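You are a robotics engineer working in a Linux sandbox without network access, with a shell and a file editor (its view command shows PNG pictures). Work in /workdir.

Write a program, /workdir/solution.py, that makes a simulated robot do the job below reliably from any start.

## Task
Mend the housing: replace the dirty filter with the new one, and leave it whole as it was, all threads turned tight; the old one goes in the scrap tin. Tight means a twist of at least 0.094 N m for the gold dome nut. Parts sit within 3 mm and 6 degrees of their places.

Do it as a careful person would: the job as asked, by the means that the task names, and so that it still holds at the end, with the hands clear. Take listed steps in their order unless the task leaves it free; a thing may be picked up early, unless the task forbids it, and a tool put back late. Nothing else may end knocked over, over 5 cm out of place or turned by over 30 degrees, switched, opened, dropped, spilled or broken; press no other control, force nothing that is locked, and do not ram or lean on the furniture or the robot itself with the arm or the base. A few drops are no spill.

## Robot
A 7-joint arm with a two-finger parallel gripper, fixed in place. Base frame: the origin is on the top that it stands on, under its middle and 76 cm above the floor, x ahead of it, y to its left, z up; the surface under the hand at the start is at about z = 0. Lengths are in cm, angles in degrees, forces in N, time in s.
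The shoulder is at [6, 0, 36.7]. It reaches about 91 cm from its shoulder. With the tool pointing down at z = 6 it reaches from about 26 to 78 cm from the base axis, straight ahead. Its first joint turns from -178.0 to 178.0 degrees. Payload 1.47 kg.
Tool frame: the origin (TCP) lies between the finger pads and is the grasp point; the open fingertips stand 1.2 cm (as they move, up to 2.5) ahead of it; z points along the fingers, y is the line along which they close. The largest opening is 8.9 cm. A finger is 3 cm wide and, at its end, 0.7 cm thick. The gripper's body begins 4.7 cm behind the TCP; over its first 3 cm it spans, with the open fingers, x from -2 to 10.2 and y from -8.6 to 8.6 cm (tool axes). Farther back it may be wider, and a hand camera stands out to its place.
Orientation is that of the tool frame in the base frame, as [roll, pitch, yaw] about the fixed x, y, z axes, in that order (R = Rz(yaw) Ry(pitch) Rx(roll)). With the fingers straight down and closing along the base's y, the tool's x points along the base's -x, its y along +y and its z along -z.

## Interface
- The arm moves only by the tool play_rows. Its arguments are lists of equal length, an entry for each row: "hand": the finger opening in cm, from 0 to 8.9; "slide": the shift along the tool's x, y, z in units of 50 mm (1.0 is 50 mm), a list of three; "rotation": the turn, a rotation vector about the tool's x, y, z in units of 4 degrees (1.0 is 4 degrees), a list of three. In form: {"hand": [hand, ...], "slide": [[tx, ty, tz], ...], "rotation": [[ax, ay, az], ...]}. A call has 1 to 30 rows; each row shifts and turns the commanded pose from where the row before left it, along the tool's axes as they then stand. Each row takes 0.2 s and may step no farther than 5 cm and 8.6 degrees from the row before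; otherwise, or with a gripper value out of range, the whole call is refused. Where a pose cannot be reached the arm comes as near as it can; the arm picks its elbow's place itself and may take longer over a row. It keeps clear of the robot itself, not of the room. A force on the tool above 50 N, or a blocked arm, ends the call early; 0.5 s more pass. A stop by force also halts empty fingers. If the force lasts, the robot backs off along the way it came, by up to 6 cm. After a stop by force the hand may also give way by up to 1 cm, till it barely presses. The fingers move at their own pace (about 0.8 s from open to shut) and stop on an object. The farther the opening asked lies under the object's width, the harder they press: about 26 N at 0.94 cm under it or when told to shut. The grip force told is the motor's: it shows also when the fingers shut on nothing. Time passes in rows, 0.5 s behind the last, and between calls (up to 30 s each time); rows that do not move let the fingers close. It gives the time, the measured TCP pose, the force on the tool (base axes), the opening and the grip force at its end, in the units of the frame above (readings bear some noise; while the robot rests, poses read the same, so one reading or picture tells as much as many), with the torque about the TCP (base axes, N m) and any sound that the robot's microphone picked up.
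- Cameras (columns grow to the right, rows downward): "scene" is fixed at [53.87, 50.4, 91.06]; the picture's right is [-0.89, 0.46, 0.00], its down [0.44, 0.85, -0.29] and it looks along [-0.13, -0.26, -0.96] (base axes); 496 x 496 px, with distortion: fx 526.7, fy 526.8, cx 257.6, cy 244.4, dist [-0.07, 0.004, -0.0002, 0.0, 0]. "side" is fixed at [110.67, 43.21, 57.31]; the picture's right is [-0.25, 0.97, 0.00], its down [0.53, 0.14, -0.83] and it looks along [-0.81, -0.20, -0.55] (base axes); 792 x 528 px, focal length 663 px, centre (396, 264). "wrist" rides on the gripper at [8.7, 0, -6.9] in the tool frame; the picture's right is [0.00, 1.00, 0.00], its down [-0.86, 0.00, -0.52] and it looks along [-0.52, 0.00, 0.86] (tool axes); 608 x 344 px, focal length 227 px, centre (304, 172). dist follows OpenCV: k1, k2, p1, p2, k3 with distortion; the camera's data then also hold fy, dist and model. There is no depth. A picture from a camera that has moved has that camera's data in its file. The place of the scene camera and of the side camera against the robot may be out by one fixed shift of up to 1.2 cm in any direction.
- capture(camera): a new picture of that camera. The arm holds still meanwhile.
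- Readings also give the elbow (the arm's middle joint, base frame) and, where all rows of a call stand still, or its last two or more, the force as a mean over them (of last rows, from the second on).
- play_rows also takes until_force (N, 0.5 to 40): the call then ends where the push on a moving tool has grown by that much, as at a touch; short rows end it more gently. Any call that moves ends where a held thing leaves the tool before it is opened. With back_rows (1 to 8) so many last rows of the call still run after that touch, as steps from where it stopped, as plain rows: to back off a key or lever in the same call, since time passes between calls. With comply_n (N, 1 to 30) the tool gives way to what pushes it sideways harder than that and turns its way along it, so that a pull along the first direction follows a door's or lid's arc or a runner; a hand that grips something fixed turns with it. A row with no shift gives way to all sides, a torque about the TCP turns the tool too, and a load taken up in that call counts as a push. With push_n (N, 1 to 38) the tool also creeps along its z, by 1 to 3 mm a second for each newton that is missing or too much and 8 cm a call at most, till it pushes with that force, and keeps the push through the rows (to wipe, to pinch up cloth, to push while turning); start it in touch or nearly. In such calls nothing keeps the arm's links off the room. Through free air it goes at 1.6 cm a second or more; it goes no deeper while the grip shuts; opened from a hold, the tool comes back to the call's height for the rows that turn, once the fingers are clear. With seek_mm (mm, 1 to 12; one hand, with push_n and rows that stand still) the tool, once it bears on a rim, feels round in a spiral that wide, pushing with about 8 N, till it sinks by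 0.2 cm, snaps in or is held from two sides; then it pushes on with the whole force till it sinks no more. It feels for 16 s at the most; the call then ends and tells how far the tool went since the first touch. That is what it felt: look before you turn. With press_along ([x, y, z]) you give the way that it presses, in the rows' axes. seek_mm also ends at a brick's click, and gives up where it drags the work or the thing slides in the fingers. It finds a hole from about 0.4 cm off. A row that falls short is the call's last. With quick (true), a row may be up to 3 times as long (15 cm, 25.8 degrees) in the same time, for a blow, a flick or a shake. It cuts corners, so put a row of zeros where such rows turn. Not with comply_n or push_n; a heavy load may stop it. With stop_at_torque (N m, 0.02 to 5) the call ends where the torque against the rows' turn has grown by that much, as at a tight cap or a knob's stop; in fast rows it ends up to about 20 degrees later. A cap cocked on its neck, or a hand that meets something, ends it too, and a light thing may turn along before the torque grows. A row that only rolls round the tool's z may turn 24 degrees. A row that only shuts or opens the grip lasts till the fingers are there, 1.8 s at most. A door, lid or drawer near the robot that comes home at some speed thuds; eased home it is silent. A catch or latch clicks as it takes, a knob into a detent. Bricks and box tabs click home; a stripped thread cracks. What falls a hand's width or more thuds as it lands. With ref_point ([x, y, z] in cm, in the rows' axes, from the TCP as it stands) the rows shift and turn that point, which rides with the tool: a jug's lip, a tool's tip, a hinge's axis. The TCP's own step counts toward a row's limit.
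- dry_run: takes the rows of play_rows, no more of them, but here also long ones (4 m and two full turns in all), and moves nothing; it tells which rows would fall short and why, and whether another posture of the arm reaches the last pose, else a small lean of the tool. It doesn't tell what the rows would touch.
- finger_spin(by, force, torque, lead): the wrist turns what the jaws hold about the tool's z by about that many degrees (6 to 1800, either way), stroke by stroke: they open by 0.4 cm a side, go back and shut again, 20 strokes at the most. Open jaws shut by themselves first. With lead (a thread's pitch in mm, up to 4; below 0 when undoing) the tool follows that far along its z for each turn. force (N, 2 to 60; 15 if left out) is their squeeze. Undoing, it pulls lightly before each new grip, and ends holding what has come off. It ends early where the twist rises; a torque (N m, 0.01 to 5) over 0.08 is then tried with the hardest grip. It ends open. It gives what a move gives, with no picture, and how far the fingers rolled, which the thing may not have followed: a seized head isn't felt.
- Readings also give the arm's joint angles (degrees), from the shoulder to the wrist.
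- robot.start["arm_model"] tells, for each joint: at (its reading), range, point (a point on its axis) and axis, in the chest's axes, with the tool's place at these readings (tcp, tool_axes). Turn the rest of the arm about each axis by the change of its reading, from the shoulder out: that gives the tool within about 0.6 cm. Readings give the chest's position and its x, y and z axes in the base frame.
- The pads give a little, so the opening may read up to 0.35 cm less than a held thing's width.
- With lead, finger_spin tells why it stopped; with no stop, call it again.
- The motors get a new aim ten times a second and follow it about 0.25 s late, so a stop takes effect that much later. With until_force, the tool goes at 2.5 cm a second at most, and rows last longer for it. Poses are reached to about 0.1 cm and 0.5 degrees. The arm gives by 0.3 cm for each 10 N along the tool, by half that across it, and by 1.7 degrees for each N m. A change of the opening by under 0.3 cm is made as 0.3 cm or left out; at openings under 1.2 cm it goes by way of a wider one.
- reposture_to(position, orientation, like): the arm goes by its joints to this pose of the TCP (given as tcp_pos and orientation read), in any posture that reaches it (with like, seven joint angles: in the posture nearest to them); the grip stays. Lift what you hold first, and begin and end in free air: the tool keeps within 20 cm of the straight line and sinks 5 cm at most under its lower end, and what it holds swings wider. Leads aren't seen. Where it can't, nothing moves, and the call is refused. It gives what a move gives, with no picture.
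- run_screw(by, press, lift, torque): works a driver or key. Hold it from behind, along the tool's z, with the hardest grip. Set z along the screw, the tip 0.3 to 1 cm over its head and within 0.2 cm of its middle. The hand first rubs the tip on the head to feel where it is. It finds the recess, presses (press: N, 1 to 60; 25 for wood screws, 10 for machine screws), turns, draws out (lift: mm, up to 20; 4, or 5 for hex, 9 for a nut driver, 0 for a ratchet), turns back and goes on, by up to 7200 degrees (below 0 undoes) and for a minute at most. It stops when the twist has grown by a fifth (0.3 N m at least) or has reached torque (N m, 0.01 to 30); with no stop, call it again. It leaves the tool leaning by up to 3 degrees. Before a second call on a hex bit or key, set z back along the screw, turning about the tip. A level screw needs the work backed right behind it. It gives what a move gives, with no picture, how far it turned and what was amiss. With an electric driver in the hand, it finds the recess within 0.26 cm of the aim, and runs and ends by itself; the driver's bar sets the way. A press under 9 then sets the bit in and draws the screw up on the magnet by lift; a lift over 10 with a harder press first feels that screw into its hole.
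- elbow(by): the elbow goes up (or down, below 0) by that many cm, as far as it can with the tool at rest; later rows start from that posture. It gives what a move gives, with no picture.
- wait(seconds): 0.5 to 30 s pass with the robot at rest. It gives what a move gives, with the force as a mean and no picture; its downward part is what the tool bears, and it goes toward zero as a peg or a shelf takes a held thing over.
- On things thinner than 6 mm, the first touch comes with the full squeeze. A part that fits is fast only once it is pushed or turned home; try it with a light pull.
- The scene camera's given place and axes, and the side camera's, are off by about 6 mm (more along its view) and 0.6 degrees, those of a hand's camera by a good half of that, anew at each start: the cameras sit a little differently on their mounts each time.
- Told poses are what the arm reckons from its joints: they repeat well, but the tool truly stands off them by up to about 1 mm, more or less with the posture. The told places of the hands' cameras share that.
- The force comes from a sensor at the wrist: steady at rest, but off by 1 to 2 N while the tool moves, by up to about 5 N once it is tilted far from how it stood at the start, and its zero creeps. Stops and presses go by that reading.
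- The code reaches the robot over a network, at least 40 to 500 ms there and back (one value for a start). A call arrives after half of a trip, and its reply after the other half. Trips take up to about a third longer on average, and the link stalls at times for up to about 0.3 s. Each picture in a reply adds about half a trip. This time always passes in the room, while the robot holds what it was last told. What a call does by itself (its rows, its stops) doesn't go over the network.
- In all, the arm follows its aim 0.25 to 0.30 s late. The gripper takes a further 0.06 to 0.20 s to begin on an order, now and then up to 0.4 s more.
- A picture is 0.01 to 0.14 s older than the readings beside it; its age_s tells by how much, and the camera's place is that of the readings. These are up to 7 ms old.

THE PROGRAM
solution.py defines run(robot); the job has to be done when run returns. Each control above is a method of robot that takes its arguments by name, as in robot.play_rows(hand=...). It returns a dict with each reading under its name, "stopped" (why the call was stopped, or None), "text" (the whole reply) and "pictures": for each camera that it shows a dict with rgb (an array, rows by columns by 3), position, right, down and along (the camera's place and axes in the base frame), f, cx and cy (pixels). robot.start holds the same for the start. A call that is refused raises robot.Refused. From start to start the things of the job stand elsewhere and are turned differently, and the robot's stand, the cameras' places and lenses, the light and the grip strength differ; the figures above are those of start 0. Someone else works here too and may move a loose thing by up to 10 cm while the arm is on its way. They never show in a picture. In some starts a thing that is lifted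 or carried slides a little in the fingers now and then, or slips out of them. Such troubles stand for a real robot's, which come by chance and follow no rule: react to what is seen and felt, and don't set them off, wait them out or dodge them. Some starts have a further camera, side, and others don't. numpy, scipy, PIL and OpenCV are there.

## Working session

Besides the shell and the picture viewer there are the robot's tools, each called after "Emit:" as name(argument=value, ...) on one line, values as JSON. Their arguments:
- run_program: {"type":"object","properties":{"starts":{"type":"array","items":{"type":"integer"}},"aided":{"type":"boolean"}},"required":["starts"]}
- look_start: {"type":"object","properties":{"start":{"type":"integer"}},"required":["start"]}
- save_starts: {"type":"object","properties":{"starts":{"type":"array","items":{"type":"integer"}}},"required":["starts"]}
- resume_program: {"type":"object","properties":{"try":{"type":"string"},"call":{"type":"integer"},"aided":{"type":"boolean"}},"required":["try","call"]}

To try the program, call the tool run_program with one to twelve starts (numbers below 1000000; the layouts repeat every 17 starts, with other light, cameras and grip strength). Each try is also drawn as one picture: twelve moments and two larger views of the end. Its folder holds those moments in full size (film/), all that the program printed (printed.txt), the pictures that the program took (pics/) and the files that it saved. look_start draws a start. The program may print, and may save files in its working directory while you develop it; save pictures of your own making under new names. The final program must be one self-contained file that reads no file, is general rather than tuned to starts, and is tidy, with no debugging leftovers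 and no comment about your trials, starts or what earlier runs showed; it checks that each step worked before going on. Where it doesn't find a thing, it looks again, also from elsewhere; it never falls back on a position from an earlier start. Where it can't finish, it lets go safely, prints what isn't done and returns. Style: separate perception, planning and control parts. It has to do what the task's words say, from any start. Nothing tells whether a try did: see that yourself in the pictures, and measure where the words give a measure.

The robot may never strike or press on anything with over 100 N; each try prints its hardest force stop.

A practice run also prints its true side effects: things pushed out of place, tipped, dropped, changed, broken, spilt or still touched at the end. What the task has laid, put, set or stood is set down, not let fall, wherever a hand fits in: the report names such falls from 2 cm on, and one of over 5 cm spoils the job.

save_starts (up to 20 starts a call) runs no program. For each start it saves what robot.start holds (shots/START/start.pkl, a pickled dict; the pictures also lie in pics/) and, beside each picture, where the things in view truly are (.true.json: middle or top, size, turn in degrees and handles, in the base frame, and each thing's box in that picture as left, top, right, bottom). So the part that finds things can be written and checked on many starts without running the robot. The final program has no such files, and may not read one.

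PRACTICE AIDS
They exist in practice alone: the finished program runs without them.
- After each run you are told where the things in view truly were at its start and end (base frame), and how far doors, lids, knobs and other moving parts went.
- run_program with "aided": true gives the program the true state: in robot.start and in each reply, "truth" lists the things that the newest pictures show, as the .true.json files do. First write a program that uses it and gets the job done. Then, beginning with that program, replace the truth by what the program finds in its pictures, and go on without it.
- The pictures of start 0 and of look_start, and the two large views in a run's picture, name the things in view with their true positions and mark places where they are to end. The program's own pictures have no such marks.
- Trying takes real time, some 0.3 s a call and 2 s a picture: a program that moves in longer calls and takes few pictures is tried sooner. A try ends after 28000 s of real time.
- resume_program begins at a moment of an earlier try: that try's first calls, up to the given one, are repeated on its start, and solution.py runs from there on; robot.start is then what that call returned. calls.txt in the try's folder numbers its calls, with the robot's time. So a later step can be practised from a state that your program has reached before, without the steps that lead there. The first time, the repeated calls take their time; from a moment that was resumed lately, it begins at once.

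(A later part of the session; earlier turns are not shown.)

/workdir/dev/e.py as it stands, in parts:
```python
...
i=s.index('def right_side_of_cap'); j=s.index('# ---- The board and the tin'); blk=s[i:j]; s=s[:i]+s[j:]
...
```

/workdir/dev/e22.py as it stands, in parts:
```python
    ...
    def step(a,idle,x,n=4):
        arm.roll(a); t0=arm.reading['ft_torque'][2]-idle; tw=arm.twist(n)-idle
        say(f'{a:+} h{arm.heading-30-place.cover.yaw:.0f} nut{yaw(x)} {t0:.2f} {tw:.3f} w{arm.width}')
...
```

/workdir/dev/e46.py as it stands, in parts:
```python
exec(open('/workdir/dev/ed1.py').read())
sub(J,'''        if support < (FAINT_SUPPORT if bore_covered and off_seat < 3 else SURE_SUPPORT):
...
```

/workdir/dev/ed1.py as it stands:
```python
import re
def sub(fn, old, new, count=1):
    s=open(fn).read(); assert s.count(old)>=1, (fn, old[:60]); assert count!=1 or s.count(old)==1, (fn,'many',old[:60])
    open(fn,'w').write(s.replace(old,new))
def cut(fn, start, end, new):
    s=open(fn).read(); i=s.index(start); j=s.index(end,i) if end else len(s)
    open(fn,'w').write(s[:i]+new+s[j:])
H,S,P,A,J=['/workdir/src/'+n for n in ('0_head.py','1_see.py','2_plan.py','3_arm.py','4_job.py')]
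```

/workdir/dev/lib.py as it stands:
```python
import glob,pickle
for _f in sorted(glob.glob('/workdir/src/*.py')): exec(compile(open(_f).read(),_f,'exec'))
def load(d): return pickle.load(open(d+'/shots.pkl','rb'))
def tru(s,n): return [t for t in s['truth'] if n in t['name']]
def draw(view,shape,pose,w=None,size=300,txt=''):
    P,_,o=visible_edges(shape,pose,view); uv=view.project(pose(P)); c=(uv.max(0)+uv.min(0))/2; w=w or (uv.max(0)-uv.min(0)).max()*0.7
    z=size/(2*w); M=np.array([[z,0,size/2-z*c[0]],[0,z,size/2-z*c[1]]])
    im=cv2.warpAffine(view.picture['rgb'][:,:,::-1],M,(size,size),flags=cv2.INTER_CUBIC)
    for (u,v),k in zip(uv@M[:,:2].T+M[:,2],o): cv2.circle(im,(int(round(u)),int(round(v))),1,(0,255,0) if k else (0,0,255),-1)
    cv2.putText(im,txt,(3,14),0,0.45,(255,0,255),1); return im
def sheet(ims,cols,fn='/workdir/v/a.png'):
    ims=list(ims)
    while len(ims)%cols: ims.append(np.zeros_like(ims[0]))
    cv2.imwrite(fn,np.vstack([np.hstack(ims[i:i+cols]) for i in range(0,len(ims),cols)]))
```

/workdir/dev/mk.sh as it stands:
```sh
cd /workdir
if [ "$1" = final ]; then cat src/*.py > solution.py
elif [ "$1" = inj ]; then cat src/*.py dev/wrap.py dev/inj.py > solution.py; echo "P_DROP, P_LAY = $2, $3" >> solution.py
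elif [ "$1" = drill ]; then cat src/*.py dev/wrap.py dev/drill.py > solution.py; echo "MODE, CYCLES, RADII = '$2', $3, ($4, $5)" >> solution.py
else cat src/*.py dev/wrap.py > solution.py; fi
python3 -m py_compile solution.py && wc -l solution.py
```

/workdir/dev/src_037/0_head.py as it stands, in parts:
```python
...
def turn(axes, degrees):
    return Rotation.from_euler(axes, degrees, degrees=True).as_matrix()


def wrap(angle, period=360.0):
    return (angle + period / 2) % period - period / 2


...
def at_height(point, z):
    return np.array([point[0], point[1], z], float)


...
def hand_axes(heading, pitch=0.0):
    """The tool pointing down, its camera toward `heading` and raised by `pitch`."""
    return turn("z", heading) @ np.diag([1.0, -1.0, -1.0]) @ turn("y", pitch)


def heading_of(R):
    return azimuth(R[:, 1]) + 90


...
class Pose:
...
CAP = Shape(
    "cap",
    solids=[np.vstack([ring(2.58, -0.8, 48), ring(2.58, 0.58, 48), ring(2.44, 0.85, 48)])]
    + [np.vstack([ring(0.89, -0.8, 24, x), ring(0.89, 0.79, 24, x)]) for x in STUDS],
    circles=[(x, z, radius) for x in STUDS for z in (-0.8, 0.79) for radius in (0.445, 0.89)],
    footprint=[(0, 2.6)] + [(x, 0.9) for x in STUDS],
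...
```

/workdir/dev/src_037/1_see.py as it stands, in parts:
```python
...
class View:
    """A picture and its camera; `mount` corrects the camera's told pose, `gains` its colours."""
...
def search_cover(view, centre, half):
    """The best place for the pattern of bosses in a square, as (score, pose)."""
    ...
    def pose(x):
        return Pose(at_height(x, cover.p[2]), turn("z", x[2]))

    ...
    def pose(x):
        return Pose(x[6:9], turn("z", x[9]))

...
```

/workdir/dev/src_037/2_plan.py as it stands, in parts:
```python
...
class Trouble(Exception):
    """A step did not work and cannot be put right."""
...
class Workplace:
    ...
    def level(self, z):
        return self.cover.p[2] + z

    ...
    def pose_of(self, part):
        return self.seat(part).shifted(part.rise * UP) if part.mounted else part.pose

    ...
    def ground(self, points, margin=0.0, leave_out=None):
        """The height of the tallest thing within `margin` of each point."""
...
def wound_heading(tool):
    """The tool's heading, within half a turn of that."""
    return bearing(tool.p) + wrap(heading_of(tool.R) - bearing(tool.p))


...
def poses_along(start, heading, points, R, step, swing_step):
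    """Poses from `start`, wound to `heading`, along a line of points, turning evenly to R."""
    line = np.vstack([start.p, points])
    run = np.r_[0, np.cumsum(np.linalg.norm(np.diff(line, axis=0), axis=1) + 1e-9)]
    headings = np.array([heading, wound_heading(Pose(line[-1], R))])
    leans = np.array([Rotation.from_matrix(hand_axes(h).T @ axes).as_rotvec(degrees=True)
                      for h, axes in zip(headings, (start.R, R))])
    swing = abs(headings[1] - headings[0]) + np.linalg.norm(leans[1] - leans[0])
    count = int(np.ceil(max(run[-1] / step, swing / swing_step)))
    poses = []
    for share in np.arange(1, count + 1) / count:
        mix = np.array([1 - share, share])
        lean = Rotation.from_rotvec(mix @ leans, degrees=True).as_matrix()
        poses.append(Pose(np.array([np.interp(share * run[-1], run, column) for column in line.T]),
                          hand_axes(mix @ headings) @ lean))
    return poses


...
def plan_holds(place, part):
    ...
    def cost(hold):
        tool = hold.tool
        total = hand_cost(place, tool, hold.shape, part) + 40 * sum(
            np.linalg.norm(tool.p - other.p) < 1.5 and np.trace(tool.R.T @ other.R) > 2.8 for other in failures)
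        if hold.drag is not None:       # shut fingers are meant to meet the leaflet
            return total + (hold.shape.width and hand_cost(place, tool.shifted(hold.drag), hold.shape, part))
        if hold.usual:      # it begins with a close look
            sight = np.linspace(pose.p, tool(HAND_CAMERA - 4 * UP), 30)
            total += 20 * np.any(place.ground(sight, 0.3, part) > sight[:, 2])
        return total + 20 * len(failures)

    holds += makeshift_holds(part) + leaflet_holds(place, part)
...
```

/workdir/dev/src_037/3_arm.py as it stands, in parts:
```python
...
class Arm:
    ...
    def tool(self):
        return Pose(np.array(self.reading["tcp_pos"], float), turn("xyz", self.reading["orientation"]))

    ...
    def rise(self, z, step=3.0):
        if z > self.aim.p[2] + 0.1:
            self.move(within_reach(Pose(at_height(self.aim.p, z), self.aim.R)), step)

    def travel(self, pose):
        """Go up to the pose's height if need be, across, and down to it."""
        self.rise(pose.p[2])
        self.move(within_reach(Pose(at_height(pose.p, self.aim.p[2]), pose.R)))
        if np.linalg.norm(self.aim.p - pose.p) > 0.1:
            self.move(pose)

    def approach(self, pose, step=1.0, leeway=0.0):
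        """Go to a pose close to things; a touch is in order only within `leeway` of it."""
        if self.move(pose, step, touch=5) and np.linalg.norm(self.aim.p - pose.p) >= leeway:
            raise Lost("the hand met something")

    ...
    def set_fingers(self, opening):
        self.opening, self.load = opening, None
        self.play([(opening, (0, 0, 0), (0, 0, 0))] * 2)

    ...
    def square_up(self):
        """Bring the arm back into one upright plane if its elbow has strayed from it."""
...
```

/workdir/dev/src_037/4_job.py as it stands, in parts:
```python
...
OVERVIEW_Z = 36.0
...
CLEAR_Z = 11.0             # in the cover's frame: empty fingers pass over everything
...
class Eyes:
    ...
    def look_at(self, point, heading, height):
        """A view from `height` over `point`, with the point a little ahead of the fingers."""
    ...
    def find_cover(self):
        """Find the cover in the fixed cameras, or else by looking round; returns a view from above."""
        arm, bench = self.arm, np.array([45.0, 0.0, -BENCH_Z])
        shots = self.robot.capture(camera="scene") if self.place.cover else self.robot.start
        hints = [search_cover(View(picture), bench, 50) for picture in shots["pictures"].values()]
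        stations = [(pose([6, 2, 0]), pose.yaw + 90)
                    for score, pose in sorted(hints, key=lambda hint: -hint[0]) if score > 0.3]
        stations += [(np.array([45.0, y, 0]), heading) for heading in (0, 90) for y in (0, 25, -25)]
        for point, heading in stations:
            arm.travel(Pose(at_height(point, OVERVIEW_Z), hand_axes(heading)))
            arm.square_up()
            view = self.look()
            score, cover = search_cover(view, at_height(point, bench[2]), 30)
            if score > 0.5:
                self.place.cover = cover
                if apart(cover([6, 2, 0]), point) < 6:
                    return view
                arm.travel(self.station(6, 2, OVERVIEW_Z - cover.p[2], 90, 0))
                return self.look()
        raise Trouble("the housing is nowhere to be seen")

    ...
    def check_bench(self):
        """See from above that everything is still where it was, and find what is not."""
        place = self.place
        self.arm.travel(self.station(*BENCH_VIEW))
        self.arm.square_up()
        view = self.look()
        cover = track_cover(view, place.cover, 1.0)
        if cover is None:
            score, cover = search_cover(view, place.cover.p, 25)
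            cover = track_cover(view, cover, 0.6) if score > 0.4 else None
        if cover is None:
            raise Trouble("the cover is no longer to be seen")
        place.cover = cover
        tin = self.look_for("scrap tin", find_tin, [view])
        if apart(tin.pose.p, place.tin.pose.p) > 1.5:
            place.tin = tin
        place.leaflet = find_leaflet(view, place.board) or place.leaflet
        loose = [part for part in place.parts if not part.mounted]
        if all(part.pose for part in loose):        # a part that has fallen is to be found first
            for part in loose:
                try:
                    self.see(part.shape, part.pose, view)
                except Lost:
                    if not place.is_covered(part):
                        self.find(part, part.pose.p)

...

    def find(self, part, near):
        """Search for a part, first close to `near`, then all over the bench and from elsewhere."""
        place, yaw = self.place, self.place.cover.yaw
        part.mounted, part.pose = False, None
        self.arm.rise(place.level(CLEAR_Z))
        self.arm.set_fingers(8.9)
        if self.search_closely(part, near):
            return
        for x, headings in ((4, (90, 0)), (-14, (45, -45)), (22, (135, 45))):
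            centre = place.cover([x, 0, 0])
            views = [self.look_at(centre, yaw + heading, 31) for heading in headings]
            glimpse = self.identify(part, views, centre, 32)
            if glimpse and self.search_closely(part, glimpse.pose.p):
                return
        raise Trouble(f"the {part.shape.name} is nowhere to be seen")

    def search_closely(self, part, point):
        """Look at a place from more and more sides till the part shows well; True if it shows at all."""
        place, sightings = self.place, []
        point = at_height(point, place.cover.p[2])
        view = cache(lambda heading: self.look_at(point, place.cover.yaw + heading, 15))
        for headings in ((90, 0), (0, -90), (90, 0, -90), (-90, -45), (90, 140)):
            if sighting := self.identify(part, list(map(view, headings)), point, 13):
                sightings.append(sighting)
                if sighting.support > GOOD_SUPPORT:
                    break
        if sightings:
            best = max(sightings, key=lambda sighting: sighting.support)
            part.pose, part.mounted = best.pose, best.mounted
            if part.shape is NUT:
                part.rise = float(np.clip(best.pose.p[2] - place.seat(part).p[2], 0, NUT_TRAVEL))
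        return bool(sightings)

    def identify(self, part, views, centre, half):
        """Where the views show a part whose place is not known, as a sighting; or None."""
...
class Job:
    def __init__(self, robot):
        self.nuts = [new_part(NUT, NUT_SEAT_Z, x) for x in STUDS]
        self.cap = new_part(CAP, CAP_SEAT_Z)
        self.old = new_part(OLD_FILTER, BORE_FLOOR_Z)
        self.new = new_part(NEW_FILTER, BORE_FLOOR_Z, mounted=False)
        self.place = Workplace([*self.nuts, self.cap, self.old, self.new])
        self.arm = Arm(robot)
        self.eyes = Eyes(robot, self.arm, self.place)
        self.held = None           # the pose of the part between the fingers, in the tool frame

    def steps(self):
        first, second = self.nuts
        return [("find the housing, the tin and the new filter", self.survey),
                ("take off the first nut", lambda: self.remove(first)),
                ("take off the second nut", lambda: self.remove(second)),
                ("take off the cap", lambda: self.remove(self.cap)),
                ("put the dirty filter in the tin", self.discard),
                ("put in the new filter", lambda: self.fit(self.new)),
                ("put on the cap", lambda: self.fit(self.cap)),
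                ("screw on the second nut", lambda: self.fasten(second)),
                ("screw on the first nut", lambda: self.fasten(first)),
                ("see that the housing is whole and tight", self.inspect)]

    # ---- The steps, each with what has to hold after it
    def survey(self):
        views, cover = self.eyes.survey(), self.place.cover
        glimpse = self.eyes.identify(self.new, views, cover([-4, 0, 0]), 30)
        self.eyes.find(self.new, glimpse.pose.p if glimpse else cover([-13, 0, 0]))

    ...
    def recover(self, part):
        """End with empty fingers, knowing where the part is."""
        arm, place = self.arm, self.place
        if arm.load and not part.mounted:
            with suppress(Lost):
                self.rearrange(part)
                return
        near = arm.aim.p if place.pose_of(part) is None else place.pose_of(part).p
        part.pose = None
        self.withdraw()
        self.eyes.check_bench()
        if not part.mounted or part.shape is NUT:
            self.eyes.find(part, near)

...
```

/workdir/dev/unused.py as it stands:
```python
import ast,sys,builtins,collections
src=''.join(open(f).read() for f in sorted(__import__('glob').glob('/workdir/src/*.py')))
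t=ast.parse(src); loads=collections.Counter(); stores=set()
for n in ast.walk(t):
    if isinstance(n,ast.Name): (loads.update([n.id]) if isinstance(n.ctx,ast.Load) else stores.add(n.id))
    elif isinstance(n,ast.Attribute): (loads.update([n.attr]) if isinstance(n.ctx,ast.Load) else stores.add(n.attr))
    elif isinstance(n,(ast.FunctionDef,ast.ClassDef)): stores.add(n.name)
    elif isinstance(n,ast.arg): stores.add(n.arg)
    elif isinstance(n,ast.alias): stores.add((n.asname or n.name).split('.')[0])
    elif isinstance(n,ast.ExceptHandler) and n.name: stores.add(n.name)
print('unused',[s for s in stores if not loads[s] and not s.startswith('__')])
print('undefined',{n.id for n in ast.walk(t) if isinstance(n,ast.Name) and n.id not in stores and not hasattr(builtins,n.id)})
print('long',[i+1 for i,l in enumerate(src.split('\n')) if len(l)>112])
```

```bash
cd /workdir && cat runs/039_start1011/calls.txt; ls runs/039_start1011/pics; sh dev/mk.sh
```

```text
1 8.0 s play_rows
2 12.4 s play_rows
3 13.3 s play_rows
4 14.2 s play_rows
5 15.3 s play_rows
000_scene.json
000_scene.png
000_side.json
000_side.png
000_wrist.json
000_wrist.png
1997 solution.py
```

Emit:
save_starts(starts=[1011])

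```text
shots/1011: start.pkl, pics/000_scene.true.json, pics/000_wrist.true.json, pics/000_side.true.json
```

```bash
cd /workdir && cat > dev/t39.py <<'E'
exec(open('/workdir/dev/lib.py').read())
import sys,os
for d in (sys.argv[1:] or sorted(os.listdir('shots'),key=int)):
    s=pickle.load(open(f'shots/{d}/start.pkl','rb')); bench=np.array([45.,0,2.72]); out=[]
    for k,p in s['pictures'].items():
        sc,c=search_cover(View(p),bench,50); out.append(f"{k} {sc:.2f} {c.p[:2].round(0) if c else None} {round(c.yaw) if c else None}")
    print(d,s['tcp_pos'],[round(j) for j in s['joint angles']],' | '.join(out))
E
python3 dev/t39.py 1011; python3 -c "
import cv2,numpy as np
a=[cv2.imread(f'/workdir/runs/039_start1011/pics/000_{k}.png') for k in ('scene','wrist')]
a=[cv2.resize(i,(int(i.shape[1]*380/i.shape[0]),380)) for i in a]; cv2.imwrite('/workdir/v/a.png',np.hstack(a))"
```

```text
1011 [44.51, -0.76, 29.53] [-96, 55, 112, 133, -50, 80, -140] scene 0.35 [43. 20.] 0 | wrist 0.62 [41. 19.] 0 | side 0.59 [41. 19.] 0
```

View /workdir/v/a.png

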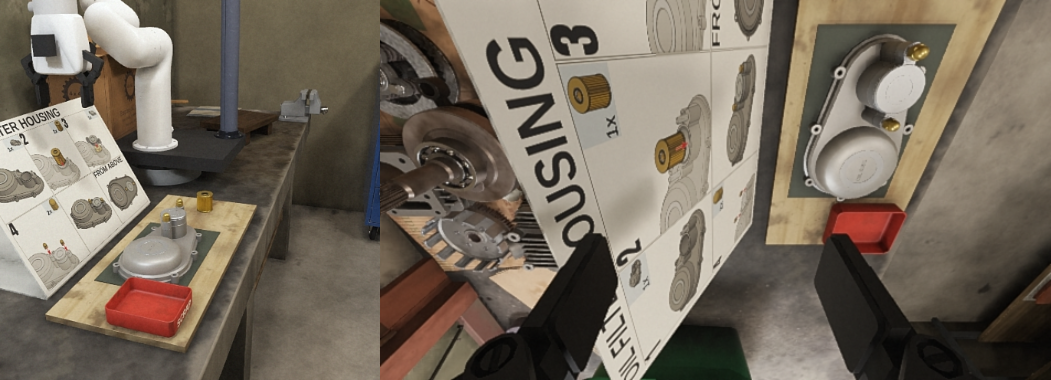

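Emit:
run_program(starts=[1011], aided=true)

```text
start 1011: the program ran to its end; ended at 16 s after 5 calls; force stops 0; side effects: none; picture: runs/041_start1011/film.png
truly, at the start (base frame, cm): new filter middle [24.6, 20.3, 3.2], turned 134.0 degrees; filter housing cap middle [41.2, 19.0, 6.6], turned 180.0 degrees; gold dome nut middle [44.8, 19.0, 8.2], turned 180.0 degrees; gold dome nut middle [37.6, 19.0, 8.2], turned 180.0 degrees; scrap top [64.3, 24.0, 1.6], turned 180.0 degrees; filter leaflet middle [44.0, -4.0, 13.3], turned 180.0 degrees; main bearing ring middle [47.6, -28.2, 12.6], turned to 0.0 degrees (shut 0.0, open 360.0); engine side cover middle [47.4, 19.0, 4.9], turned 180.0 degrees; crankshaft middle [47.6, -28.2, 12.3], turned 180.0 degrees; connecting rod middle [43.9, -29.1, 9.1], turned to 0.0 degrees (shut 0.0, open 360.0); filter parts board middle [44.0, 20.0, 0.7], turned 180.0 degrees; cylinder head middle [64.3, -26.7, 4.6], turned 177.0 degrees; scrap tin middle [64.3, 24.0, 2.7], turned 180.0 degrees; clutch bolt middle [41.4, -38.1, 4.4], turned -170.0 degrees
truly, at the end (base frame, cm): new filter middle [24.6, 20.3, 3.2], turned 134.0 degrees; filter housing cap middle [41.2, 19.0, 6.6], turned 180.0 degrees; gold dome nut middle [44.8, 19.0, 8.2], turned 180.0 degrees; gold dome nut middle [37.6, 19.0, 8.2], turned 180.0 degrees; scrap top [64.3, 24.0, 1.6], turned 180.0 degrees; filter leaflet middle [44.0, -4.0, 13.3], turned 180.0 degrees; main bearing ring middle [47.6, -28.2, 12.6], turned to 0.0 degrees (shut 0.0, open 360.0); crankshaft middle [47.6, -28.2, 12.3], turned 180.0 degrees; engine side cover middle [47.4, 19.0, 4.9], turned 180.0 degrees; connecting rod middle [43.9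, -29.1, 9.1], turned to 0.0 degrees (shut 0.0, open 360.0); filter parts board middle [44.0, 20.0, 0.7], turned 180.0 degrees; flywheel rotor middle [47.6, -28.2, 2.6], turned 180.0 degrees
truly, parts that move: main bearing ring turns from 0 (shut) to 360 (open) degrees: 0 at the start, 0 to 0 on the way, 0 at the end; connecting rod turns from 0 (shut) to 360 (open) degrees: 0 at the start, 0 to 0 on the way, 0 at the end
Stopped, as the arm fell short (out of reach). Not done: find the housing, the tin and the new filter; take off the first nut; take off the second nut; take off the cap; put the dirty filter in the tin; put in the new filter; put on the cap; screw on the second nut; screw on the first nut; see that the housing is whole and tight.
```

```bash
cd /workdir && cut -c1-420 runs/040_start1011/log.txt | head -12; python3 - <<'E'
import pickle,os,re,glob
for d in sorted(os.listdir('shots'),key=int):
    s=pickle.load(open(f'shots/{d}/start.pkl','rb')); print(d,[round(x) for x in s['tcp_pos']],[round(j) for j in s['joint angles']],end=' ; ')
print(); print(s['arm_model']['range'])
E
```

```text
0 [46, 0, 28] [79, -34, -71, 133, -36, 64, -152] ; 1 [28, 24, 31] [40, -26, 7, 145, 4, 61, -136] ; 2 [39, 17, 34] [57, -22, -26, 135, -10, 65, -143] ; 3 [45, -11, 31] [-104, -54, 69, 127, 49, 82, 124] ; 4 [37, 15, 30] [58, -26, -30, 144, -14, 60, -142] ; 5 [45, -9, 30] [-101, -54, 71, 129, 51, 81, 127] ; 6 [40, 14, 30] [72, -25, -46, 139, -21, 60, -141] ; 7 [47, 25, 31] [16, 3, 15, 116, -1, 62, -148] ; 8 [46, 27, 32] [24, 3, 11, 115, -1, 62, -145] ; 9 [46, 4, 29] [85, -36, -70, 132, -37, 68, -144] ; 10 [38, -27, 35] [-47, -10, 7, 124, 1, 66, 139] ; 11 [46, -7, 33] [-98, -53, 67, 126, 48, 84, 130] ; 12 [53, 9, 26] [-66, 38, 88, 119, -42, 66, -138] ; 13 [45, -12, 29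] [-106, -53, 73, 130, 51, 78, 122] ; 14 [45, 10, 34] [93, -38, -65, 127, -36, 75, -136] ; 15 [27, 31, 28] [48, -15, 8, 141, 2, 54, -126] ; 16 [44, 31, 33] [32, 3, 7, 112, 0, 65, -141] ; 1011 [45, -1, 30] [-96, 55, 112, 133, -50, 80, -140] ; 
[[-175.0, 175.0], [-116.0, 118.0], [-175.0, 175.0], [-3.0, 181.0], [-175.0, 175.0], [-95.0, 178.0], [-175.0, 175.0]]cut: runs/040_start1011/log.txt: No such file or directory
```

```bash
cd /workdir && cut -c1-520 runs/041_start1011/log.txt | head -8; echo; for f in runs/037_*/log.txt; do grep -m1 "repo" $f | sed 's/.*square_up//' | cut -c1-150; done
```

```text
1 play survey>find_cover>travel>rise>move>follow 8.8 [44.47, -0.74, 33.37] [-180.0, 0.0, -45.0] F [0.3, 0.4, 0.3] T 0.0 w 8.89 g0 J [-136, 22, 140, 132, -15, 66, 57] 
2 play survey>find_cover>travel>rise>move>follow 13.1 [44.55, -0.87, 35.66] [179.6, 0.0, -175.2] F [-0.1, 0.0, 0.1] T -0.01 w 8.89 g0 J [-175, 17, 174, 130, -2, 68, 175] out of reach, approached as far as the arm can: row 18 (row 18: joint 1, 3, 7 at its end (1 is at the shoulder); short by 0.1 cm and 5.0 degrees)
3 play find_cover>travel>rise>move>follow>follow 14.0 [44.53, -0.85, 35.73] [179.6, 0.1, -175.1] F [0.0, 0.0, 0.2] T 0.0 w 8.89 g0 J [-175, 17, 174, 130, -2, 68, 175] out of reach, approached as far as the arm can: row 1 (row 1: joint 1, 3, 7 at its end (1 is at the shoulder); short by 0.4 cm and 5.0 degrees)
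4 play travel>rise>move>follow>follow>follow 14.9 [44.53, -0.85, 35.72] [179.6, 0.1, -175.1] F [-0.1, -0.1, 0.3] T 0.0 w 8.89 g0 J [-175, 17, 174, 130, -2, 68, 175] out of reach, approached as far as the arm can: row 1 (row 1: joint 1, 3, 7 at its end (1 is at the shoulder); short by 0.3 cm and 5.0 degrees)
5 play back_off>set_fingers 16.0 [44.53, -0.85, 35.72] [179.6, 0.1, -175.1] F [-0.1, -0.1, 0.3] T 0.0 w 8.89 g0 J [-175, 17, 174, 130, -2, 68, 175] 
mount [0. 0. 0. 0. 0. 0.]

 433.9 [50.07, 31.09, 25.55] [179.8, -0.3, 89.8] F [0.0, 0.0, -0.4] T -0.02 w 7.04 g0 J [36, 17, 0, 108, 0, 55, -55] 
 327.3 [40.16, 21.05, 25.66] [-179.9, -0.2, 90.3] F [0.0, 0.0, 0.3] T 0.01 w 2.83 g0 J [31, -8, 0, 138, 0, 50, -59] 
 14.3 [48.02, 20.39, 35.97] [-179.9, 0.1, 89.9] F [0.0, 0.0, 0.3] T 0.0 w 8.89 g0 J [14, -2, 12, 113, 0, 68, -64] 
 675.8 [40.28, 21.18, 25.65] [-180.0, 0.3, 89.5] F [-0.3, 0.1, 0.7] T 0.02 w 2.84 g0 J [31, -7, 1, 137, 0, 50, -58] 
 9.0 [47.41, 20.99, 36.01] [-180.0, 0.1, 89.8] F [0.8, 0.3, 0.3] T 0.01 w 8.88 g0 J [33, -2, -6, 114, 0, 68, -63] 
 890.7 [39.95, 21.41, 25.73] [-179.9, 0.1, 89.2] F [0.0, -0.4, 0.1] T 0.0 w 2.77 g0 J [33, -8, -1, 137, 0, 50, -57] 
 13.7 [46.84, 19.36, 35.97] [-179.9, -0.2, 89.9] F [0.1, -0.3, 0.1] T 0.0 w 8.87 g0 J [25, -4, 0, 116, 0, 68, -65] 
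 878.7 [40.13, 21.24, 25.67] [179.7, 0.1, 89.4] F [0.5, -0.5, 0.6] T 0.0 w 2.75 g0 J [33, -8, -1, 138, 0, 50, -57] stops so far: 2
 8.3 [48.2, 21.38, 35.99] [-179.9, 0.1, 90.0] F [0.5, 0.0, 0.0] T 0.01 w 8.89 g0 J [79, -1, -52, 112, 0, 69, -63] 
 339.3 [40.14, 21.04, 25.66] [179.8, 0.0, 90.0] F [0.0, -0.7, -0.4] T 0.02 w 2.83 g0 J [31, -8, 1, 138, 0, 50, -58] 
 921.5 [40.02, 20.72, 25.65] [180.0, 0.2, 90.7] F [0.5, 0.4, 1.0] T 0.01 w 2.81 g0 J [31, -8, 0, 138, 0, 50, -59] 
```

Emit:
save_starts(starts=[10001,10002,10003,10004,10005,10006,10007,10008,10009,10010,10011,10012,10013,10014,10015,10016,10017,10018,10019,10020])

```text
shots/10001: start.pkl, pics/000_scene.true.json, pics/000_wrist.true.json, pics/000_side.true.json
shots/10002: start.pkl, pics/000_scene.true.json, pics/000_wrist.true.json, pics/000_side.true.json
shots/10003: start.pkl, pics/000_scene.true.json, pics/000_wrist.true.json, pics/000_side.true.json
shots/10004: start.pkl, pics/000_scene.true.json, pics/000_wrist.true.json, pics/000_side.true.json
shots/10005: start.pkl, pics/000_scene.true.json, pics/000_wrist.true.json, pics/000_side.true.json
shots/10006: start.pkl, pics/000_scene.true.json, pics/000_wrist.true.json, pics/000_side.true.json
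shots/10007: start.pkl, pics/000_scene.true.json, pics/000_wrist.true.json, pics/000_side.true.json
shots/10008: start.pkl, pics/000_scene.true.json, pics/000_wrist.true.json, pics/000_side.true.json
shots/10009: start.pkl, pics/000_scene.true.json, pics/000_wrist.true.json, pics/000_side.true.json
shots/10010: start.pkl, pics/000_scene.true.json, pics/000_wrist.true.json, pics/000_side.true.json
shots/10011: start.pkl, pics/000_scene.true.json, pics/000_wrist.true.json, pics/000_side.true.json
shots/10012: start.pkl, pics/000_scene.true.json, pics/000_wrist.true.json, pics/000_side.true.json
shots/10013: start.pkl, pics/000_scene.true.json, pics/000_wrist.true.json, pics/000_side.true.json
shots/10014: start.pkl, pics/000_scene.true.json, pics/000_wrist.true.json, pics/000_side.true.json
shots/10015: start.pkl, pics/000_scene.true.json, pics/000_wrist.true.json, pics/000_side.true.json
shots/10016: start.pkl, pics/000_scene.true.json, pics/000_wrist.true.json, pics/000_side.true.json
shots/10017: start.pkl, pics/000_scene.true.json, pics/000_wrist.true.json, pics/000_side.true.json
start 10018: the simulator could not run this start; take another
shots/10019: start.pkl, pics/000_scene.true.json, pics/000_wrist.true.json, pics/000_side.true.json
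shots/10020: start.pkl, pics/000_scene.true.json, pics/000_wrist.true.json, pics/000_side.true.json
```

Emit:
save_starts(starts=[20021,20022,20023,20024,20025,20026,20027,20028,20029,20030,20031,20032,20033,20034,20035,20036,20037,20038,20039,20040])

```text
start 20021: the simulator could not run this start; take another
shots/20022: start.pkl, pics/000_scene.true.json, pics/000_wrist.true.json, pics/000_side.true.json
shots/20023: start.pkl, pics/000_scene.true.json, pics/000_wrist.true.json, pics/000_side.true.json
shots/20024: start.pkl, pics/000_scene.true.json, pics/000_wrist.true.json, pics/000_side.true.json
shots/20025: start.pkl, pics/000_scene.true.json, pics/000_wrist.true.json, pics/000_side.true.json
shots/20026: start.pkl, pics/000_scene.true.json, pics/000_wrist.true.json, pics/000_side.true.json
shots/20027: start.pkl, pics/000_scene.true.json, pics/000_wrist.true.json, pics/000_side.true.json
shots/20028: start.pkl, pics/000_scene.true.json, pics/000_wrist.true.json, pics/000_side.true.json
shots/20029: start.pkl, pics/000_scene.true.json, pics/000_wrist.true.json, pics/000_side.true.json
shots/20030: start.pkl, pics/000_scene.true.json, pics/000_wrist.true.json, pics/000_side.true.json
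shots/20031: start.pkl, pics/000_scene.true.json, pics/000_wrist.true.json, pics/000_side.true.json
shots/20032: start.pkl, pics/000_scene.true.json, pics/000_wrist.true.json, pics/000_side.true.json
shots/20033: start.pkl, pics/000_scene.true.json, pics/000_wrist.true.json, pics/000_side.true.json
shots/20034: start.pkl, pics/000_scene.true.json, pics/000_wrist.true.json, pics/000_side.true.json
shots/20035: start.pkl, pics/000_scene.true.json, pics/000_wrist.true.json, pics/000_side.true.json
shots/20036: start.pkl, pics/000_scene.true.json, pics/000_wrist.true.json, pics/000_side.true.json
shots/20037: start.pkl, pics/000_scene.true.json, pics/000_wrist.true.json, pics/000_side.true.json
shots/20038: start.pkl, pics/000_scene.true.json, pics/000_wrist.true.json, pics/000_side.true.json
shots/20039: start.pkl, pics/000_scene.true.json, pics/000_wrist.true.json, pics/000_side.true.json
shots/20040: start.pkl, pics/000_scene.true.json, pics/000_wrist.true.json, pics/000_side.true.json
```

```bash
cd /workdir && python3 - <<'E'
exec(open('dev/ed1.py').read())
sub(P,'''    """Poses from `start`, wound to `heading`, along a line of points, turning evenly to R."""
''','''    """Poses from `start`, wound to `heading`, along a line of points, turning evenly to R.

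    A small turn goes the short way; a big one goes the way that keeps the last joint in its range.
    """
''')
sub(P,'''    headings = np.array([heading, wound_heading(Pose(line[-1], R))])
''','''    change = wrap(heading_of(R) - heading)
    headings = np.array([heading, heading + change if abs(change) < 5 else wound_heading(Pose(line[-1], R))])
''')
sub(A,'''    def approach(self''','''    def travel_upright(self, pose):
        """Travel to a pose high over things from any posture, and end with the arm upright."""
        with suppress(Lost):        # a joint may come to its end on the way
            self.travel(pose)
        self.square_up()
        if np.linalg.norm(self.aim.p - pose.p) > 1 or np.trace(self.aim.R.T @ pose.R) < 2.99:
            self.travel(pose)

    def approach(self''')
sub(J,'''            arm.travel(Pose(at_height(point, OVERVIEW_Z), hand_axes(heading)))
            arm.square_up()
''','''            arm.travel_upright(Pose(at_height(point, OVERVIEW_Z), hand_axes(heading)))
''')
sub(J,'''        return [("find the housing, the tin and the new filter", self.survey),''','''        return [("find the housing, the tin and the new filter", lambda: self.persist(self.survey)),''')
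sub(J,'''("see that the housing is whole and tight", self.inspect)]
''','''("see that the housing is whole and tight", lambda: self.persist(self.inspect))]

    @staticmethod
    def persist(step):
        """Do a step that only looks at things, beginning it again if a move or a look fails."""
        for _ in range(2):
            with suppress(Lost):
                return step()
        return step()
''')
E
python3 - <<'E'
import pickle,os,re,glob
for d in sorted(os.listdir('/workdir/shots'),key=int):
    s=pickle.load(open(f'/workdir/shots/{d}/start.pkl','rb')); j=[round(j) for j in s['joint angles']]
    if int(d)>10000 and (abs(j[2])>60 or s['tcp_pos'][2]<27 or abs(s['orientation'][2])<178): print(d,int(d)%17,[round(x) for x in s['tcp_pos']],j,round(s['orientation'][2]))
E
```

```text
10008 12 [46, 4, 30] [85, -37, -70, 131, -37, 68, -144] 180
10010 14 [17, 32, 26] [65, -22, 6, 150, 3, 52, -111] 180
10013 0 [45, 16, 33] [100, -30, -68, 124, -30, 71, -134] 180
10014 1 [45, -12, 29] [-105, -54, 72, 129, 51, 80, 123] -180
20027 1 [31, 25, 26] [40, -16, 5, 145, 2, 52, -136] -180
20028 2 [46, -8, 33] [-99, -53, 67, 125, 48, 85, 130] 180
20030 4 [44, -15, 36] [-106, -46, 65, 122, 41, 83, 124] -180
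20033 7 [44, 2, 32] [77, -42, -62, 132, -38, 75, -146] 180
```

```bash
cd /workdir && python3 - <<'E'
exec(open('dev/ed1.py').read())
cut(J,'    def find(self, part, near):','    def search_closely(','''    def find(self, part, last):
        """Search for a part, first close to its last known pose, then all over the bench."""
        part.mounted, part.pose = False, None
        self.arm.rise(self.place.level(CLEAR_Z))
        self.arm.set_fingers(8.9)
        if not any(self.search_closely(part, point) for point in chain([last.p], self.glimpses(part))):
            raise Trouble(f"the {part.shape.name} is nowhere to be seen")
        if part.shape is CAP and part.pose.R[:, 0] @ last.R[:, 0] < 0:      # its two ears look alike
            part.pose = part.pose @ Pose(np.zeros(3), turn("z", 180))

    def glimpses(self, part):
        """Yield the places at which wide views, from one station after another, seem to show a part."""
        cover = self.place.cover
        for x, headings in ((4, (90, 0)), (-14, (45, -45)), (22, (135, 45))):
            centre = cover([x, 0, 0])
            views = [self.look_at(centre, cover.yaw + heading, 31) for heading in headings]
            if glimpse := self.identify(part, views, centre, 32):
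                yield glimpse.pose.p

''')
s=open(J).read().replace('find(part, part.pose.p)','find(part, part.pose)'); open(J,'w').write(s)
sub(J,"self.eyes.find(self.new, glimpse.pose.p if glimpse else cover([-13, 0, 0]))","self.eyes.find(self.new, glimpse.pose if glimpse else Pose(cover([-13, 0, 0])))")
sub(J,"""        near = arm.aim.p if place.pose_of(part) is None else place.pose_of(part).p
""","""        last = place.pose_of(part) or arm.aim @ self.held
""")
sub(J,"self.eyes.find(part, near)","self.eyes.find(part, last)")
sub(J,"        self.held = None           # the pose of the part between the fingers, in the tool frame","        self.held = Pose(np.zeros(3))       # of the part between the fingers, in the tool frame")
sub(P,"""            total += 20 * np.any(place.ground(sight, 0.3, part) > sight[:, 2])
""","""            total += 20 * np.any(place.ground(sight, 0.3, part) > sight[:, 2])
            total += 22 * (part.shape is CAP and tool.R[:, 0] @ pose.R[:, 0] < 0)       # keep it the same way round
""")
E
python3 dev/unused.py; grep -n "find(" src/*.py dev/drill.py dev/inj.py | cut -c1-140; grep -h "cap .*y" /dev/null; for f in runs/037_*/log.txt; do grep "fit>transfer>take>look" $f | tail -1 | grep -o "cap \[[^;]*" | tr '\n' ' '; done
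```

```text
unused ['_']
undefined set()
long [955]
src/4_job.py:153:                        self.find(part, part.pose)
src/4_job.py:164:    def find(self, part, last):
src/4_job.py:298:        self.eyes.find(self.new, glimpse.pose if glimpse else Pose(cover([-13, 0, 0])))
src/4_job.py:357:        self.eyes.find(part, part.pose)
src/4_job.py:371:            self.eyes.find(part, last)
src/4_job.py:412:        self.eyes.find(part, part.pose)
cap [40.9, 23.6, 2.0] y-150 t0  cap [32.3, 25.1, 2.0] y-91 t0  cap [31.0, 22.6, 2.0] y-150 t0  cap [32.3, 26.5, 2.0] y-150 t0  cap [31.0, 13.4, 2.0] y-150 t0  cap [31.0, 16.1, 2.0] y-120 t0  cap [30.9, 13.5, 2.0] y-150 t0  cap [30.8, 13.3, 2.0] y-150 t0  cap [32.4, 26.5, 2.0] y-150 t0  cap [29.9, 16.2, 2.0] y-145 t0  cap [31.0, 24.0, 2.0] y-91 t0  cap [32.2, 25.2, 2.0] y-120 t0  
```

```bash
cd /workdir && python3 - <<'E'
exec(open('dev/ed1.py').read())
sub(P,"""            total += 22 * (part.shape is CAP and tool.R[:, 0] @ pose.R[:, 0] < 0)       # keep it the same way round
""","""            total += 22 * (part.shape is CAP and tool.R[:, 0] @ pose.R[:, 0] < 0)     # not the other way round
""")
E
python3 dev/unused.py; sh dev/mk.sh
```

```text
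unused ['_']
undefined set()
long []
2020 solution.py
```

Emit:
run_program(starts=[1011,208,10010,10014,20033,20030], aided=true)

```text
start 1011: the program ran to its end; ended at 884 s after 478 calls; force stops 0; side effects: none; picture: runs/044_start1011/film.png
truly, at the start (base frame, cm): new filter middle [24.6, 20.3, 3.2], turned 134.0 degrees; filter housing cap middle [41.2, 19.0, 6.6], turned 180.0 degrees; gold dome nut middle [44.8, 19.0, 8.2], turned 180.0 degrees; gold dome nut middle [37.6, 19.0, 8.2], turned 180.0 degrees; scrap top [64.3, 24.0, 1.6], turned 180.0 degrees; filter leaflet middle [44.0, -4.0, 13.3], turned 180.0 degrees; main bearing ring middle [47.6, -28.2, 12.6], turned to 0.0 degrees (shut 0.0, open 360.0); engine side cover middle [47.4, 19.0, 4.9], turned 180.0 degrees; crankshaft middle [47.6, -28.2, 12.3], turned 180.0 degrees; connecting rod middle [43.9, -29.1, 9.1], turned to 0.0 degrees (shut 0.0, open 360.0); filter parts board middle [44.0, 20.0, 0.7], turned 180.0 degrees; cylinder head middle [64.3, -26.7, 4.6], turned 177.0 degrees; scrap tin middle [64.3, 24.0, 2.7], turned 180.0 degrees; clutch bolt middle [41.4, -38.1, 4.4], turned -170.0 degrees
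truly, at the end (base frame, cm): new filter middle [41.0, 18.8, 5.0], turned 82.0 degrees; filter housing cap middle [41.0, 18.8, 6.6], turned 180.0 degrees; gold dome nut middle [44.6, 18.9, 8.2], turned 34.0 degrees; gold dome nut middle [37.4, 18.8, 8.2], turned -78.0 degrees; dirty filter middle [63.9, 23.9, 3.6], turned 180.0 degrees; scrap top [64.3, 24.0, 1.6], turned 180.0 degrees; engine side cover middle [47.2, 18.9, 4.9], turned -179.0 degrees; filter parts board middle [44.0, 20.0, 0.7], turned 180.0 degrees; filter leaflet middle [44.0, -4.0, 13.3], turned 180.0 degrees; scrap tin middle [64.3, 24.0, 2.7], turned 180.0 degrees
truly, parts that move: main bearing ring turns from 0 (shut) to 360 (open) degrees: 0 at the start, 0 to 0 on the way, 0 at the end; connecting rod turns from 0 (shut) to 360 (open) degrees: 0 at the start, 0 to 0 on the way, 0 at the end
The nut is tightened with 0.197 N m.
The nut is tightened with 0.180 N m.
Done: the new filter is in, the nuts are tight and the dirty filter is in the tin.

start 208: the program ran to its end; ended at 893 s after 465 calls; force stops 0; side effects: none; picture: runs/044_start208/film.png
truly, at the start (base frame, cm): new filter middle [33.0, 25.4, 3.2], turned -91.0 degrees; filter housing cap middle [41.2, 19.0, 6.6], turned 180.0 degrees; gold dome nut middle [44.8, 19.0, 8.2], turned 180.0 degrees; gold dome nut middle [37.6, 19.0, 8.2], turned 180.0 degrees; scrap top [64.3, 24.0, 1.6], turned 180.0 degrees; filter parts board middle [44.0, 20.0, 0.7], turned 180.0 degrees; engine side cover middle [47.4, 19.0, 4.9], turned 180.0 degrees
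truly, at the end (base frame, cm): new filter middle [40.8, 19.2, 5.0], turned -128.0 degrees; filter housing cap middle [40.8, 19.2, 6.6], turned 179.0 degrees; gold dome nut middle [44.5, 19.1, 8.2], turned 35.0 degrees; gold dome nut middle [37.3, 19.3, 8.2], turned 39.0 degrees; dirty filter middle [63.9, 24.0, 3.6], turned 179.0 degrees; scrap top [64.4, 24.0, 1.6], turned 180.0 degrees; engine side cover middle [47.1, 19.1, 4.9], turned 179.0 degrees; filter parts board middle [44.1, 20.0, 0.7], turned 180.0 degrees; filter leaflet middle [44.0, -4.0, 13.3], turned 180.0 degrees; scrap tin middle [64.4, 24.0, 2.7], turned 180.0 degrees
The nut is tightened with 0.177 N m.
The nut is tightened with 0.180 N m.
Done: the new filter is in, the nuts are tight and the dirty filter is in the tin.

start 10010: the program ran to its end; ended at 857 s after 480 calls; force stops 0; side effects: none; picture: runs/044_start10010/film.png
truly, at the start (base frame, cm): new filter middle [32.1, 13.4, 3.2], turned -35.0 degrees; filter housing cap middle [41.2, 19.0, 6.6], turned 180.0 degrees; gold dome nut middle [44.8, 19.0, 8.2], turned 180.0 degrees; gold dome nut middle [37.6, 19.0, 8.2], turned 180.0 degrees; scrap top [64.3, 24.0, 1.6], turned 180.0 degrees; filter parts board middle [44.0, 20.0, 0.7], turned 180.0 degrees; engine side cover middle [47.4, 19.0, 4.9], turned 180.0 degrees
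truly, at the end (base frame, cm): new filter middle [41.1, 19.2, 5.0], turned -57.0 degrees; filter housing cap middle [41.1, 19.3, 6.6], turned 179.0 degrees; gold dome nut middle [44.7, 19.2, 8.2], turned 29.0 degrees; gold dome nut middle [37.5, 19.3, 8.2], turned 18.0 degrees; dirty filter middle [64.0, 24.2, 3.6], turned 179.0 degrees; scrap top [64.3, 24.1, 1.6], turned 180.0 degrees; engine side cover middle [47.4, 19.1, 4.9], turned 179.0 degrees; filter parts board middle [44.0, 20.1, 0.7], turned 180.0 degrees; filter leaflet middle [39.5, -3.5, 13.3], turned -179.0 degrees; scrap tin middle [64.3, 24.1, 2.7], turned 180.0 degrees
truly, parts that move: main bearing ring turns from 0 (shut) to 360 (open) degrees: 0 at the start, 0 to 0 on the way, 0 at the end
The nut is tightened with 0.183 N m.
The nut is tightened with 0.202 N m.
Done: the new filter is in, the nuts are tight and the dirty filter is in the tin.

start 10014: the program ran to its end; ended at 846 s after 472 calls; force stops 0; side effects: none; picture: runs/044_start10014/film.png
truly, at the start (base frame, cm): new filter middle [28.2, 21.6, 3.2], turned -158.0 degrees; filter housing cap middle [41.2, 19.0, 6.6], turned 180.0 degrees; gold dome nut middle [44.8, 19.0, 8.2], turned 180.0 degrees; gold dome nut middle [37.6, 19.0, 8.2], turned 180.0 degrees; scrap top [64.3, 24.0, 1.6], turned 180.0 degrees; filter leaflet middle [44.0, -4.0, 13.3], turned 180.0 degrees; main bearing ring middle [47.6, -28.2, 12.6], turned to 0.0 degrees (shut 0.0, open 360.0); crankshaft middle [47.6, -28.2, 12.3], turned 180.0 degrees; connecting rod middle [43.9, -29.1, 9.1], turned to 0.0 degrees (shut 0.0, open 360.0); flywheel rotor middle [47.6, -28.2, 2.6], turned 180.0 degrees; cylinder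 head middle [64.3, -26.7, 4.6], turned 177.0 degrees; clutch bolt middle [41.4, -38.1, 4.4], turned -170.0 degrees; clutch bolt middle [37.8, -38.7, 4.4], turned -170.0 degrees; worn clutch spring middle [41.4, -38.1, 2.9], turned -170.0 degrees; lifter bearing ring middle [39.9, -40.2, 4.7], turned to 0.0 degrees (shut 0.0, open 360.0); clutch lifter plate middle [39.8, -40.2, 4.7], turned -170.0 degrees
truly, at the end (base frame, cm): new filter middle [41.0, 18.7, 5.0], turned 159.0 degrees; filter housing cap middle [41.0, 18.7, 6.6], turned -179.0 degrees; gold dome nut middle [44.6, 18.8, 8.2], turned 34.0 degrees; gold dome nut middle [37.4, 18.7, 8.2], turned -22.0 degrees; dirty filter middle [63.9, 23.9, 3.6], turned -180.0 degrees; scrap top [64.3, 24.0, 1.6], turned 180.0 degrees; engine side cover middle [47.3, 18.8, 4.9], turned -179.0 degrees; filter parts board middle [44.0, 20.0, 0.7], turned 180.0 degrees; filter leaflet middle [44.0, -4.0, 13.3], turned 180.0 degrees; scrap tin middle [64.3, 24.0, 2.7], turned 180.0 degrees
truly, parts that move: main bearing ring turns from 0 (shut) to 360 (open) degrees: 0 at the start, 0 to 0 on the way, 0 at the end; connecting rod turns from 0 (shut) to 360 (open) degrees: 0 at the start, 0 to 0 on the way, 0 at the end; lifter bearing ring turns from 0 (shut) to 360 (open) degrees: 0 at the start, 0 to 0 on the way, 0 at the end
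The nut is tightened with 0.182 N m.
The nut is tightened with 0.183 N m.
Done: the new filter is in, the nuts are tight and the dirty filter is in the tin.

start 20033: the program ran to its end; ended at 1019 s after 469 calls; force stops 0; side effects: none; picture: runs/044_start20033/film.png
truly, at the start (base frame, cm): new filter middle [32.4, 10.4, 3.2], turned -13.0 degrees; filter housing cap middle [41.2, 19.0, 6.6], turned 180.0 degrees; gold dome nut middle [44.8, 19.0, 8.2], turned 180.0 degrees; gold dome nut middle [37.6, 19.0, 8.2], turned 180.0 degrees; scrap top [64.3, 24.0, 1.6], turned 180.0 degrees; filter leaflet middle [40.6, -3.7, 13.3], turned 179.0 degrees; engine side cover middle [47.4, 19.0, 4.9], turned 180.0 degrees; main bearing ring middle [47.6, -28.2, 12.6], turned to 0.0 degrees (shut 0.0, open 360.0); filter parts board middle [44.0, 20.0, 0.7], turned 180.0 degrees; crankshaft middle [47.6, -28.2, 12.3], turned 180.0 degrees; connecting rod middle [43.9, -29.1, 9.1], turned to 0.0 degrees (shut 0.0, open 360.0); lower bearing ring middle [47.6, -28.2, 5.6], turned to 0.0 degrees (shut 0.0, open 360.0); flywheel rotor middle [47.6, -28.2, 2.6], turned 180.0 degrees; scrap tin middle [64.3, 24.0, 2.7], turned 180.0 degrees; cylinder head middle [64.3, -26.7, 4.6], turned 177.0 degrees
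truly, at the end (base frame, cm): new filter middle [41.2, 18.5, 5.0], turned -34.0 degrees; filter housing cap middle [41.3, 18.6, 6.6], turned -178.0 degrees; gold dome nut middle [44.8, 18.7, 8.2], turned 32.0 degrees; gold dome nut middle [37.6, 18.5, 8.2], turned 38.0 degrees; dirty filter middle [64.0, 24.0, 3.6], turned -179.0 degrees; scrap top [64.5, 24.0, 1.6], turned 180.0 degrees; engine side cover middle [47.5, 18.7, 4.9], turned -179.0 degrees; filter parts board middle [44.1, 20.0, 0.7], turned 180.0 degrees; filter leaflet middle [40.6, -3.7, 13.3], turned 179.0 degrees; scrap tin middle [64.5, 24.0, 2.7], turned 180.0 degrees
truly, parts that move: main bearing ring turns from 0 (shut) to 360 (open) degrees: 0 at the start, 0 to 0 on the way, 0 at the end; connecting rod turns from 0 (shut) to 360 (open) degrees: 0 at the start, 0 to 0 on the way, 0 at the end; lower bearing ring turns from 0 (shut) to 360 (open) degrees: 0 at the start, 0 to 0 on the way, 0 at the end
The nut is tightened with 0.172 N m.
The nut is tightened with 0.177 N m.
Done: the new filter is in, the nuts are tight and the dirty filter is in the tin.

start 20030: the program ran to its end; ended at 1146 s after 498 calls; force stops 0; side effects: none; picture: runs/044_start20030/film.png
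truly, at the start (base frame, cm): new filter middle [33.0, 25.4, 3.2], turned -91.0 degrees; filter housing cap middle [41.2, 19.0, 6.6], turned 180.0 degrees; gold dome nut middle [44.8, 19.0, 8.2], turned 180.0 degrees; gold dome nut middle [37.6, 19.0, 8.2], turned 180.0 degrees; scrap top [64.3, 24.0, 1.6], turned 180.0 degrees; main bearing ring middle [47.6, -28.2, 12.6], turned to 0.0 degrees (shut 0.0, open 360.0); crankshaft middle [47.6, -28.2, 12.3], turned 180.0 degrees; filter leaflet middle [44.0, -4.0, 13.3], turned 180.0 degrees; connecting rod middle [43.9, -29.1, 9.1], turned to 0.0 degrees (shut 0.0, open 360.0); flywheel rotor middle [47.6, -28.2, 2.6], turned 180.0 degrees; clutch bolt middle [41.4, -38.1, 4.4], turned -170.0 degrees; cylinder head middle [64.3, -26.7, 4.6], turned 177.0 degrees; clutch bolt middle [37.8, -38.7, 4.4], turned -170.0 degrees; lifter bearing ring middle [39.9, -40.2, 4.7], turned to 0.0 degrees (shut 0.0, open 360.0); clutch lifter plate middle [39.8, -40.2, 4.7], turned -170.0 degrees; worn clutch spring middle [41.4, -38.1, 2.9], turned -170.0 degrees
truly, at the end (base frame, cm): new filter middle [41.1, 18.9, 5.0], turned -136.0 degrees; filter housing cap middle [41.1, 18.9, 6.6], turned -180.0 degrees; gold dome nut middle [44.7, 18.9, 8.2], turned 155.0 degrees; gold dome nut middle [37.5, 18.9, 8.2], turned 37.0 degrees; dirty filter middle [64.0, 23.9, 3.6], turned -180.0 degrees; scrap top [64.4, 24.0, 1.6], turned 180.0 degrees; engine side cover middle [47.4, 18.9, 4.9], turned -180.0 degrees; filter parts board middle [44.1, 20.0, 0.7], turned 180.0 degrees; filter leaflet middle [44.0, -4.0, 13.3], turned 180.0 degrees; scrap tin middle [64.4, 24.0, 2.7], turned 180.0 degrees
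truly, parts that move: main bearing ring turns from 0 (shut) to 360 (open) degrees: 0 at the start, 0 to 0 on the way, 0 at the end; connecting rod turns from 0 (shut) to 360 (open) degrees: 0 at the start, 0 to 0 on the way, 0 at the end; lifter bearing ring turns from 0 (shut) to 360 (open) degrees: 0 at the start, 0 to 0 on the way, 0 at the end
Beginning again, as the cap slipped out of the fingers.
The nut is tightened with 0.173 N m.
The nut is tightened with 0.185 N m.
Done: the new filter is in, the nuts are tight and the dirty filter is in the tin.
```

```bash
cd /workdir && grep -c "out of reach, appr" runs/044_*/log.txt | tr '\n' ' '; rm -rf dev/src_044; cp -r src dev/src_044; sh dev/mk.sh final; cp solution.py dev/final_045.py; md5sum solution.py; python3 -c "
import random; random.seed(5); L=list(range(17)); 
print([17*random.randrange(2000,58000)+l for l in L+L+L[:14]])"
```

```text
runs/044_start10010/log.txt:0 runs/044_start10014/log.txt:0 runs/044_start1011/log.txt:0 runs/044_start20030/log.txt:0 runs/044_start20033/log.txt:0 runs/044_start208/log.txt:0 1982 solution.py
24ae1fdb055471b76d9befc63b9107e8  solution.py
[727974, 318581, 860423, 433435, 919925, 803238, 971539, 858320, 760435, 624521, 66310, 970252, 552767, 898514, 311471, 757042, 91782, 208743, 160124, 448207, 556583, 308707, 458206, 639801, 147601, 673429, 311789, 48613, 848617, 275463, 488729, 345386, 236859, 887110, 467874, 211804, 882863, 922100, 114142, 188603, 722438, 721912, 529592, 175160, 181332, 35983, 39928, 267355]
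```

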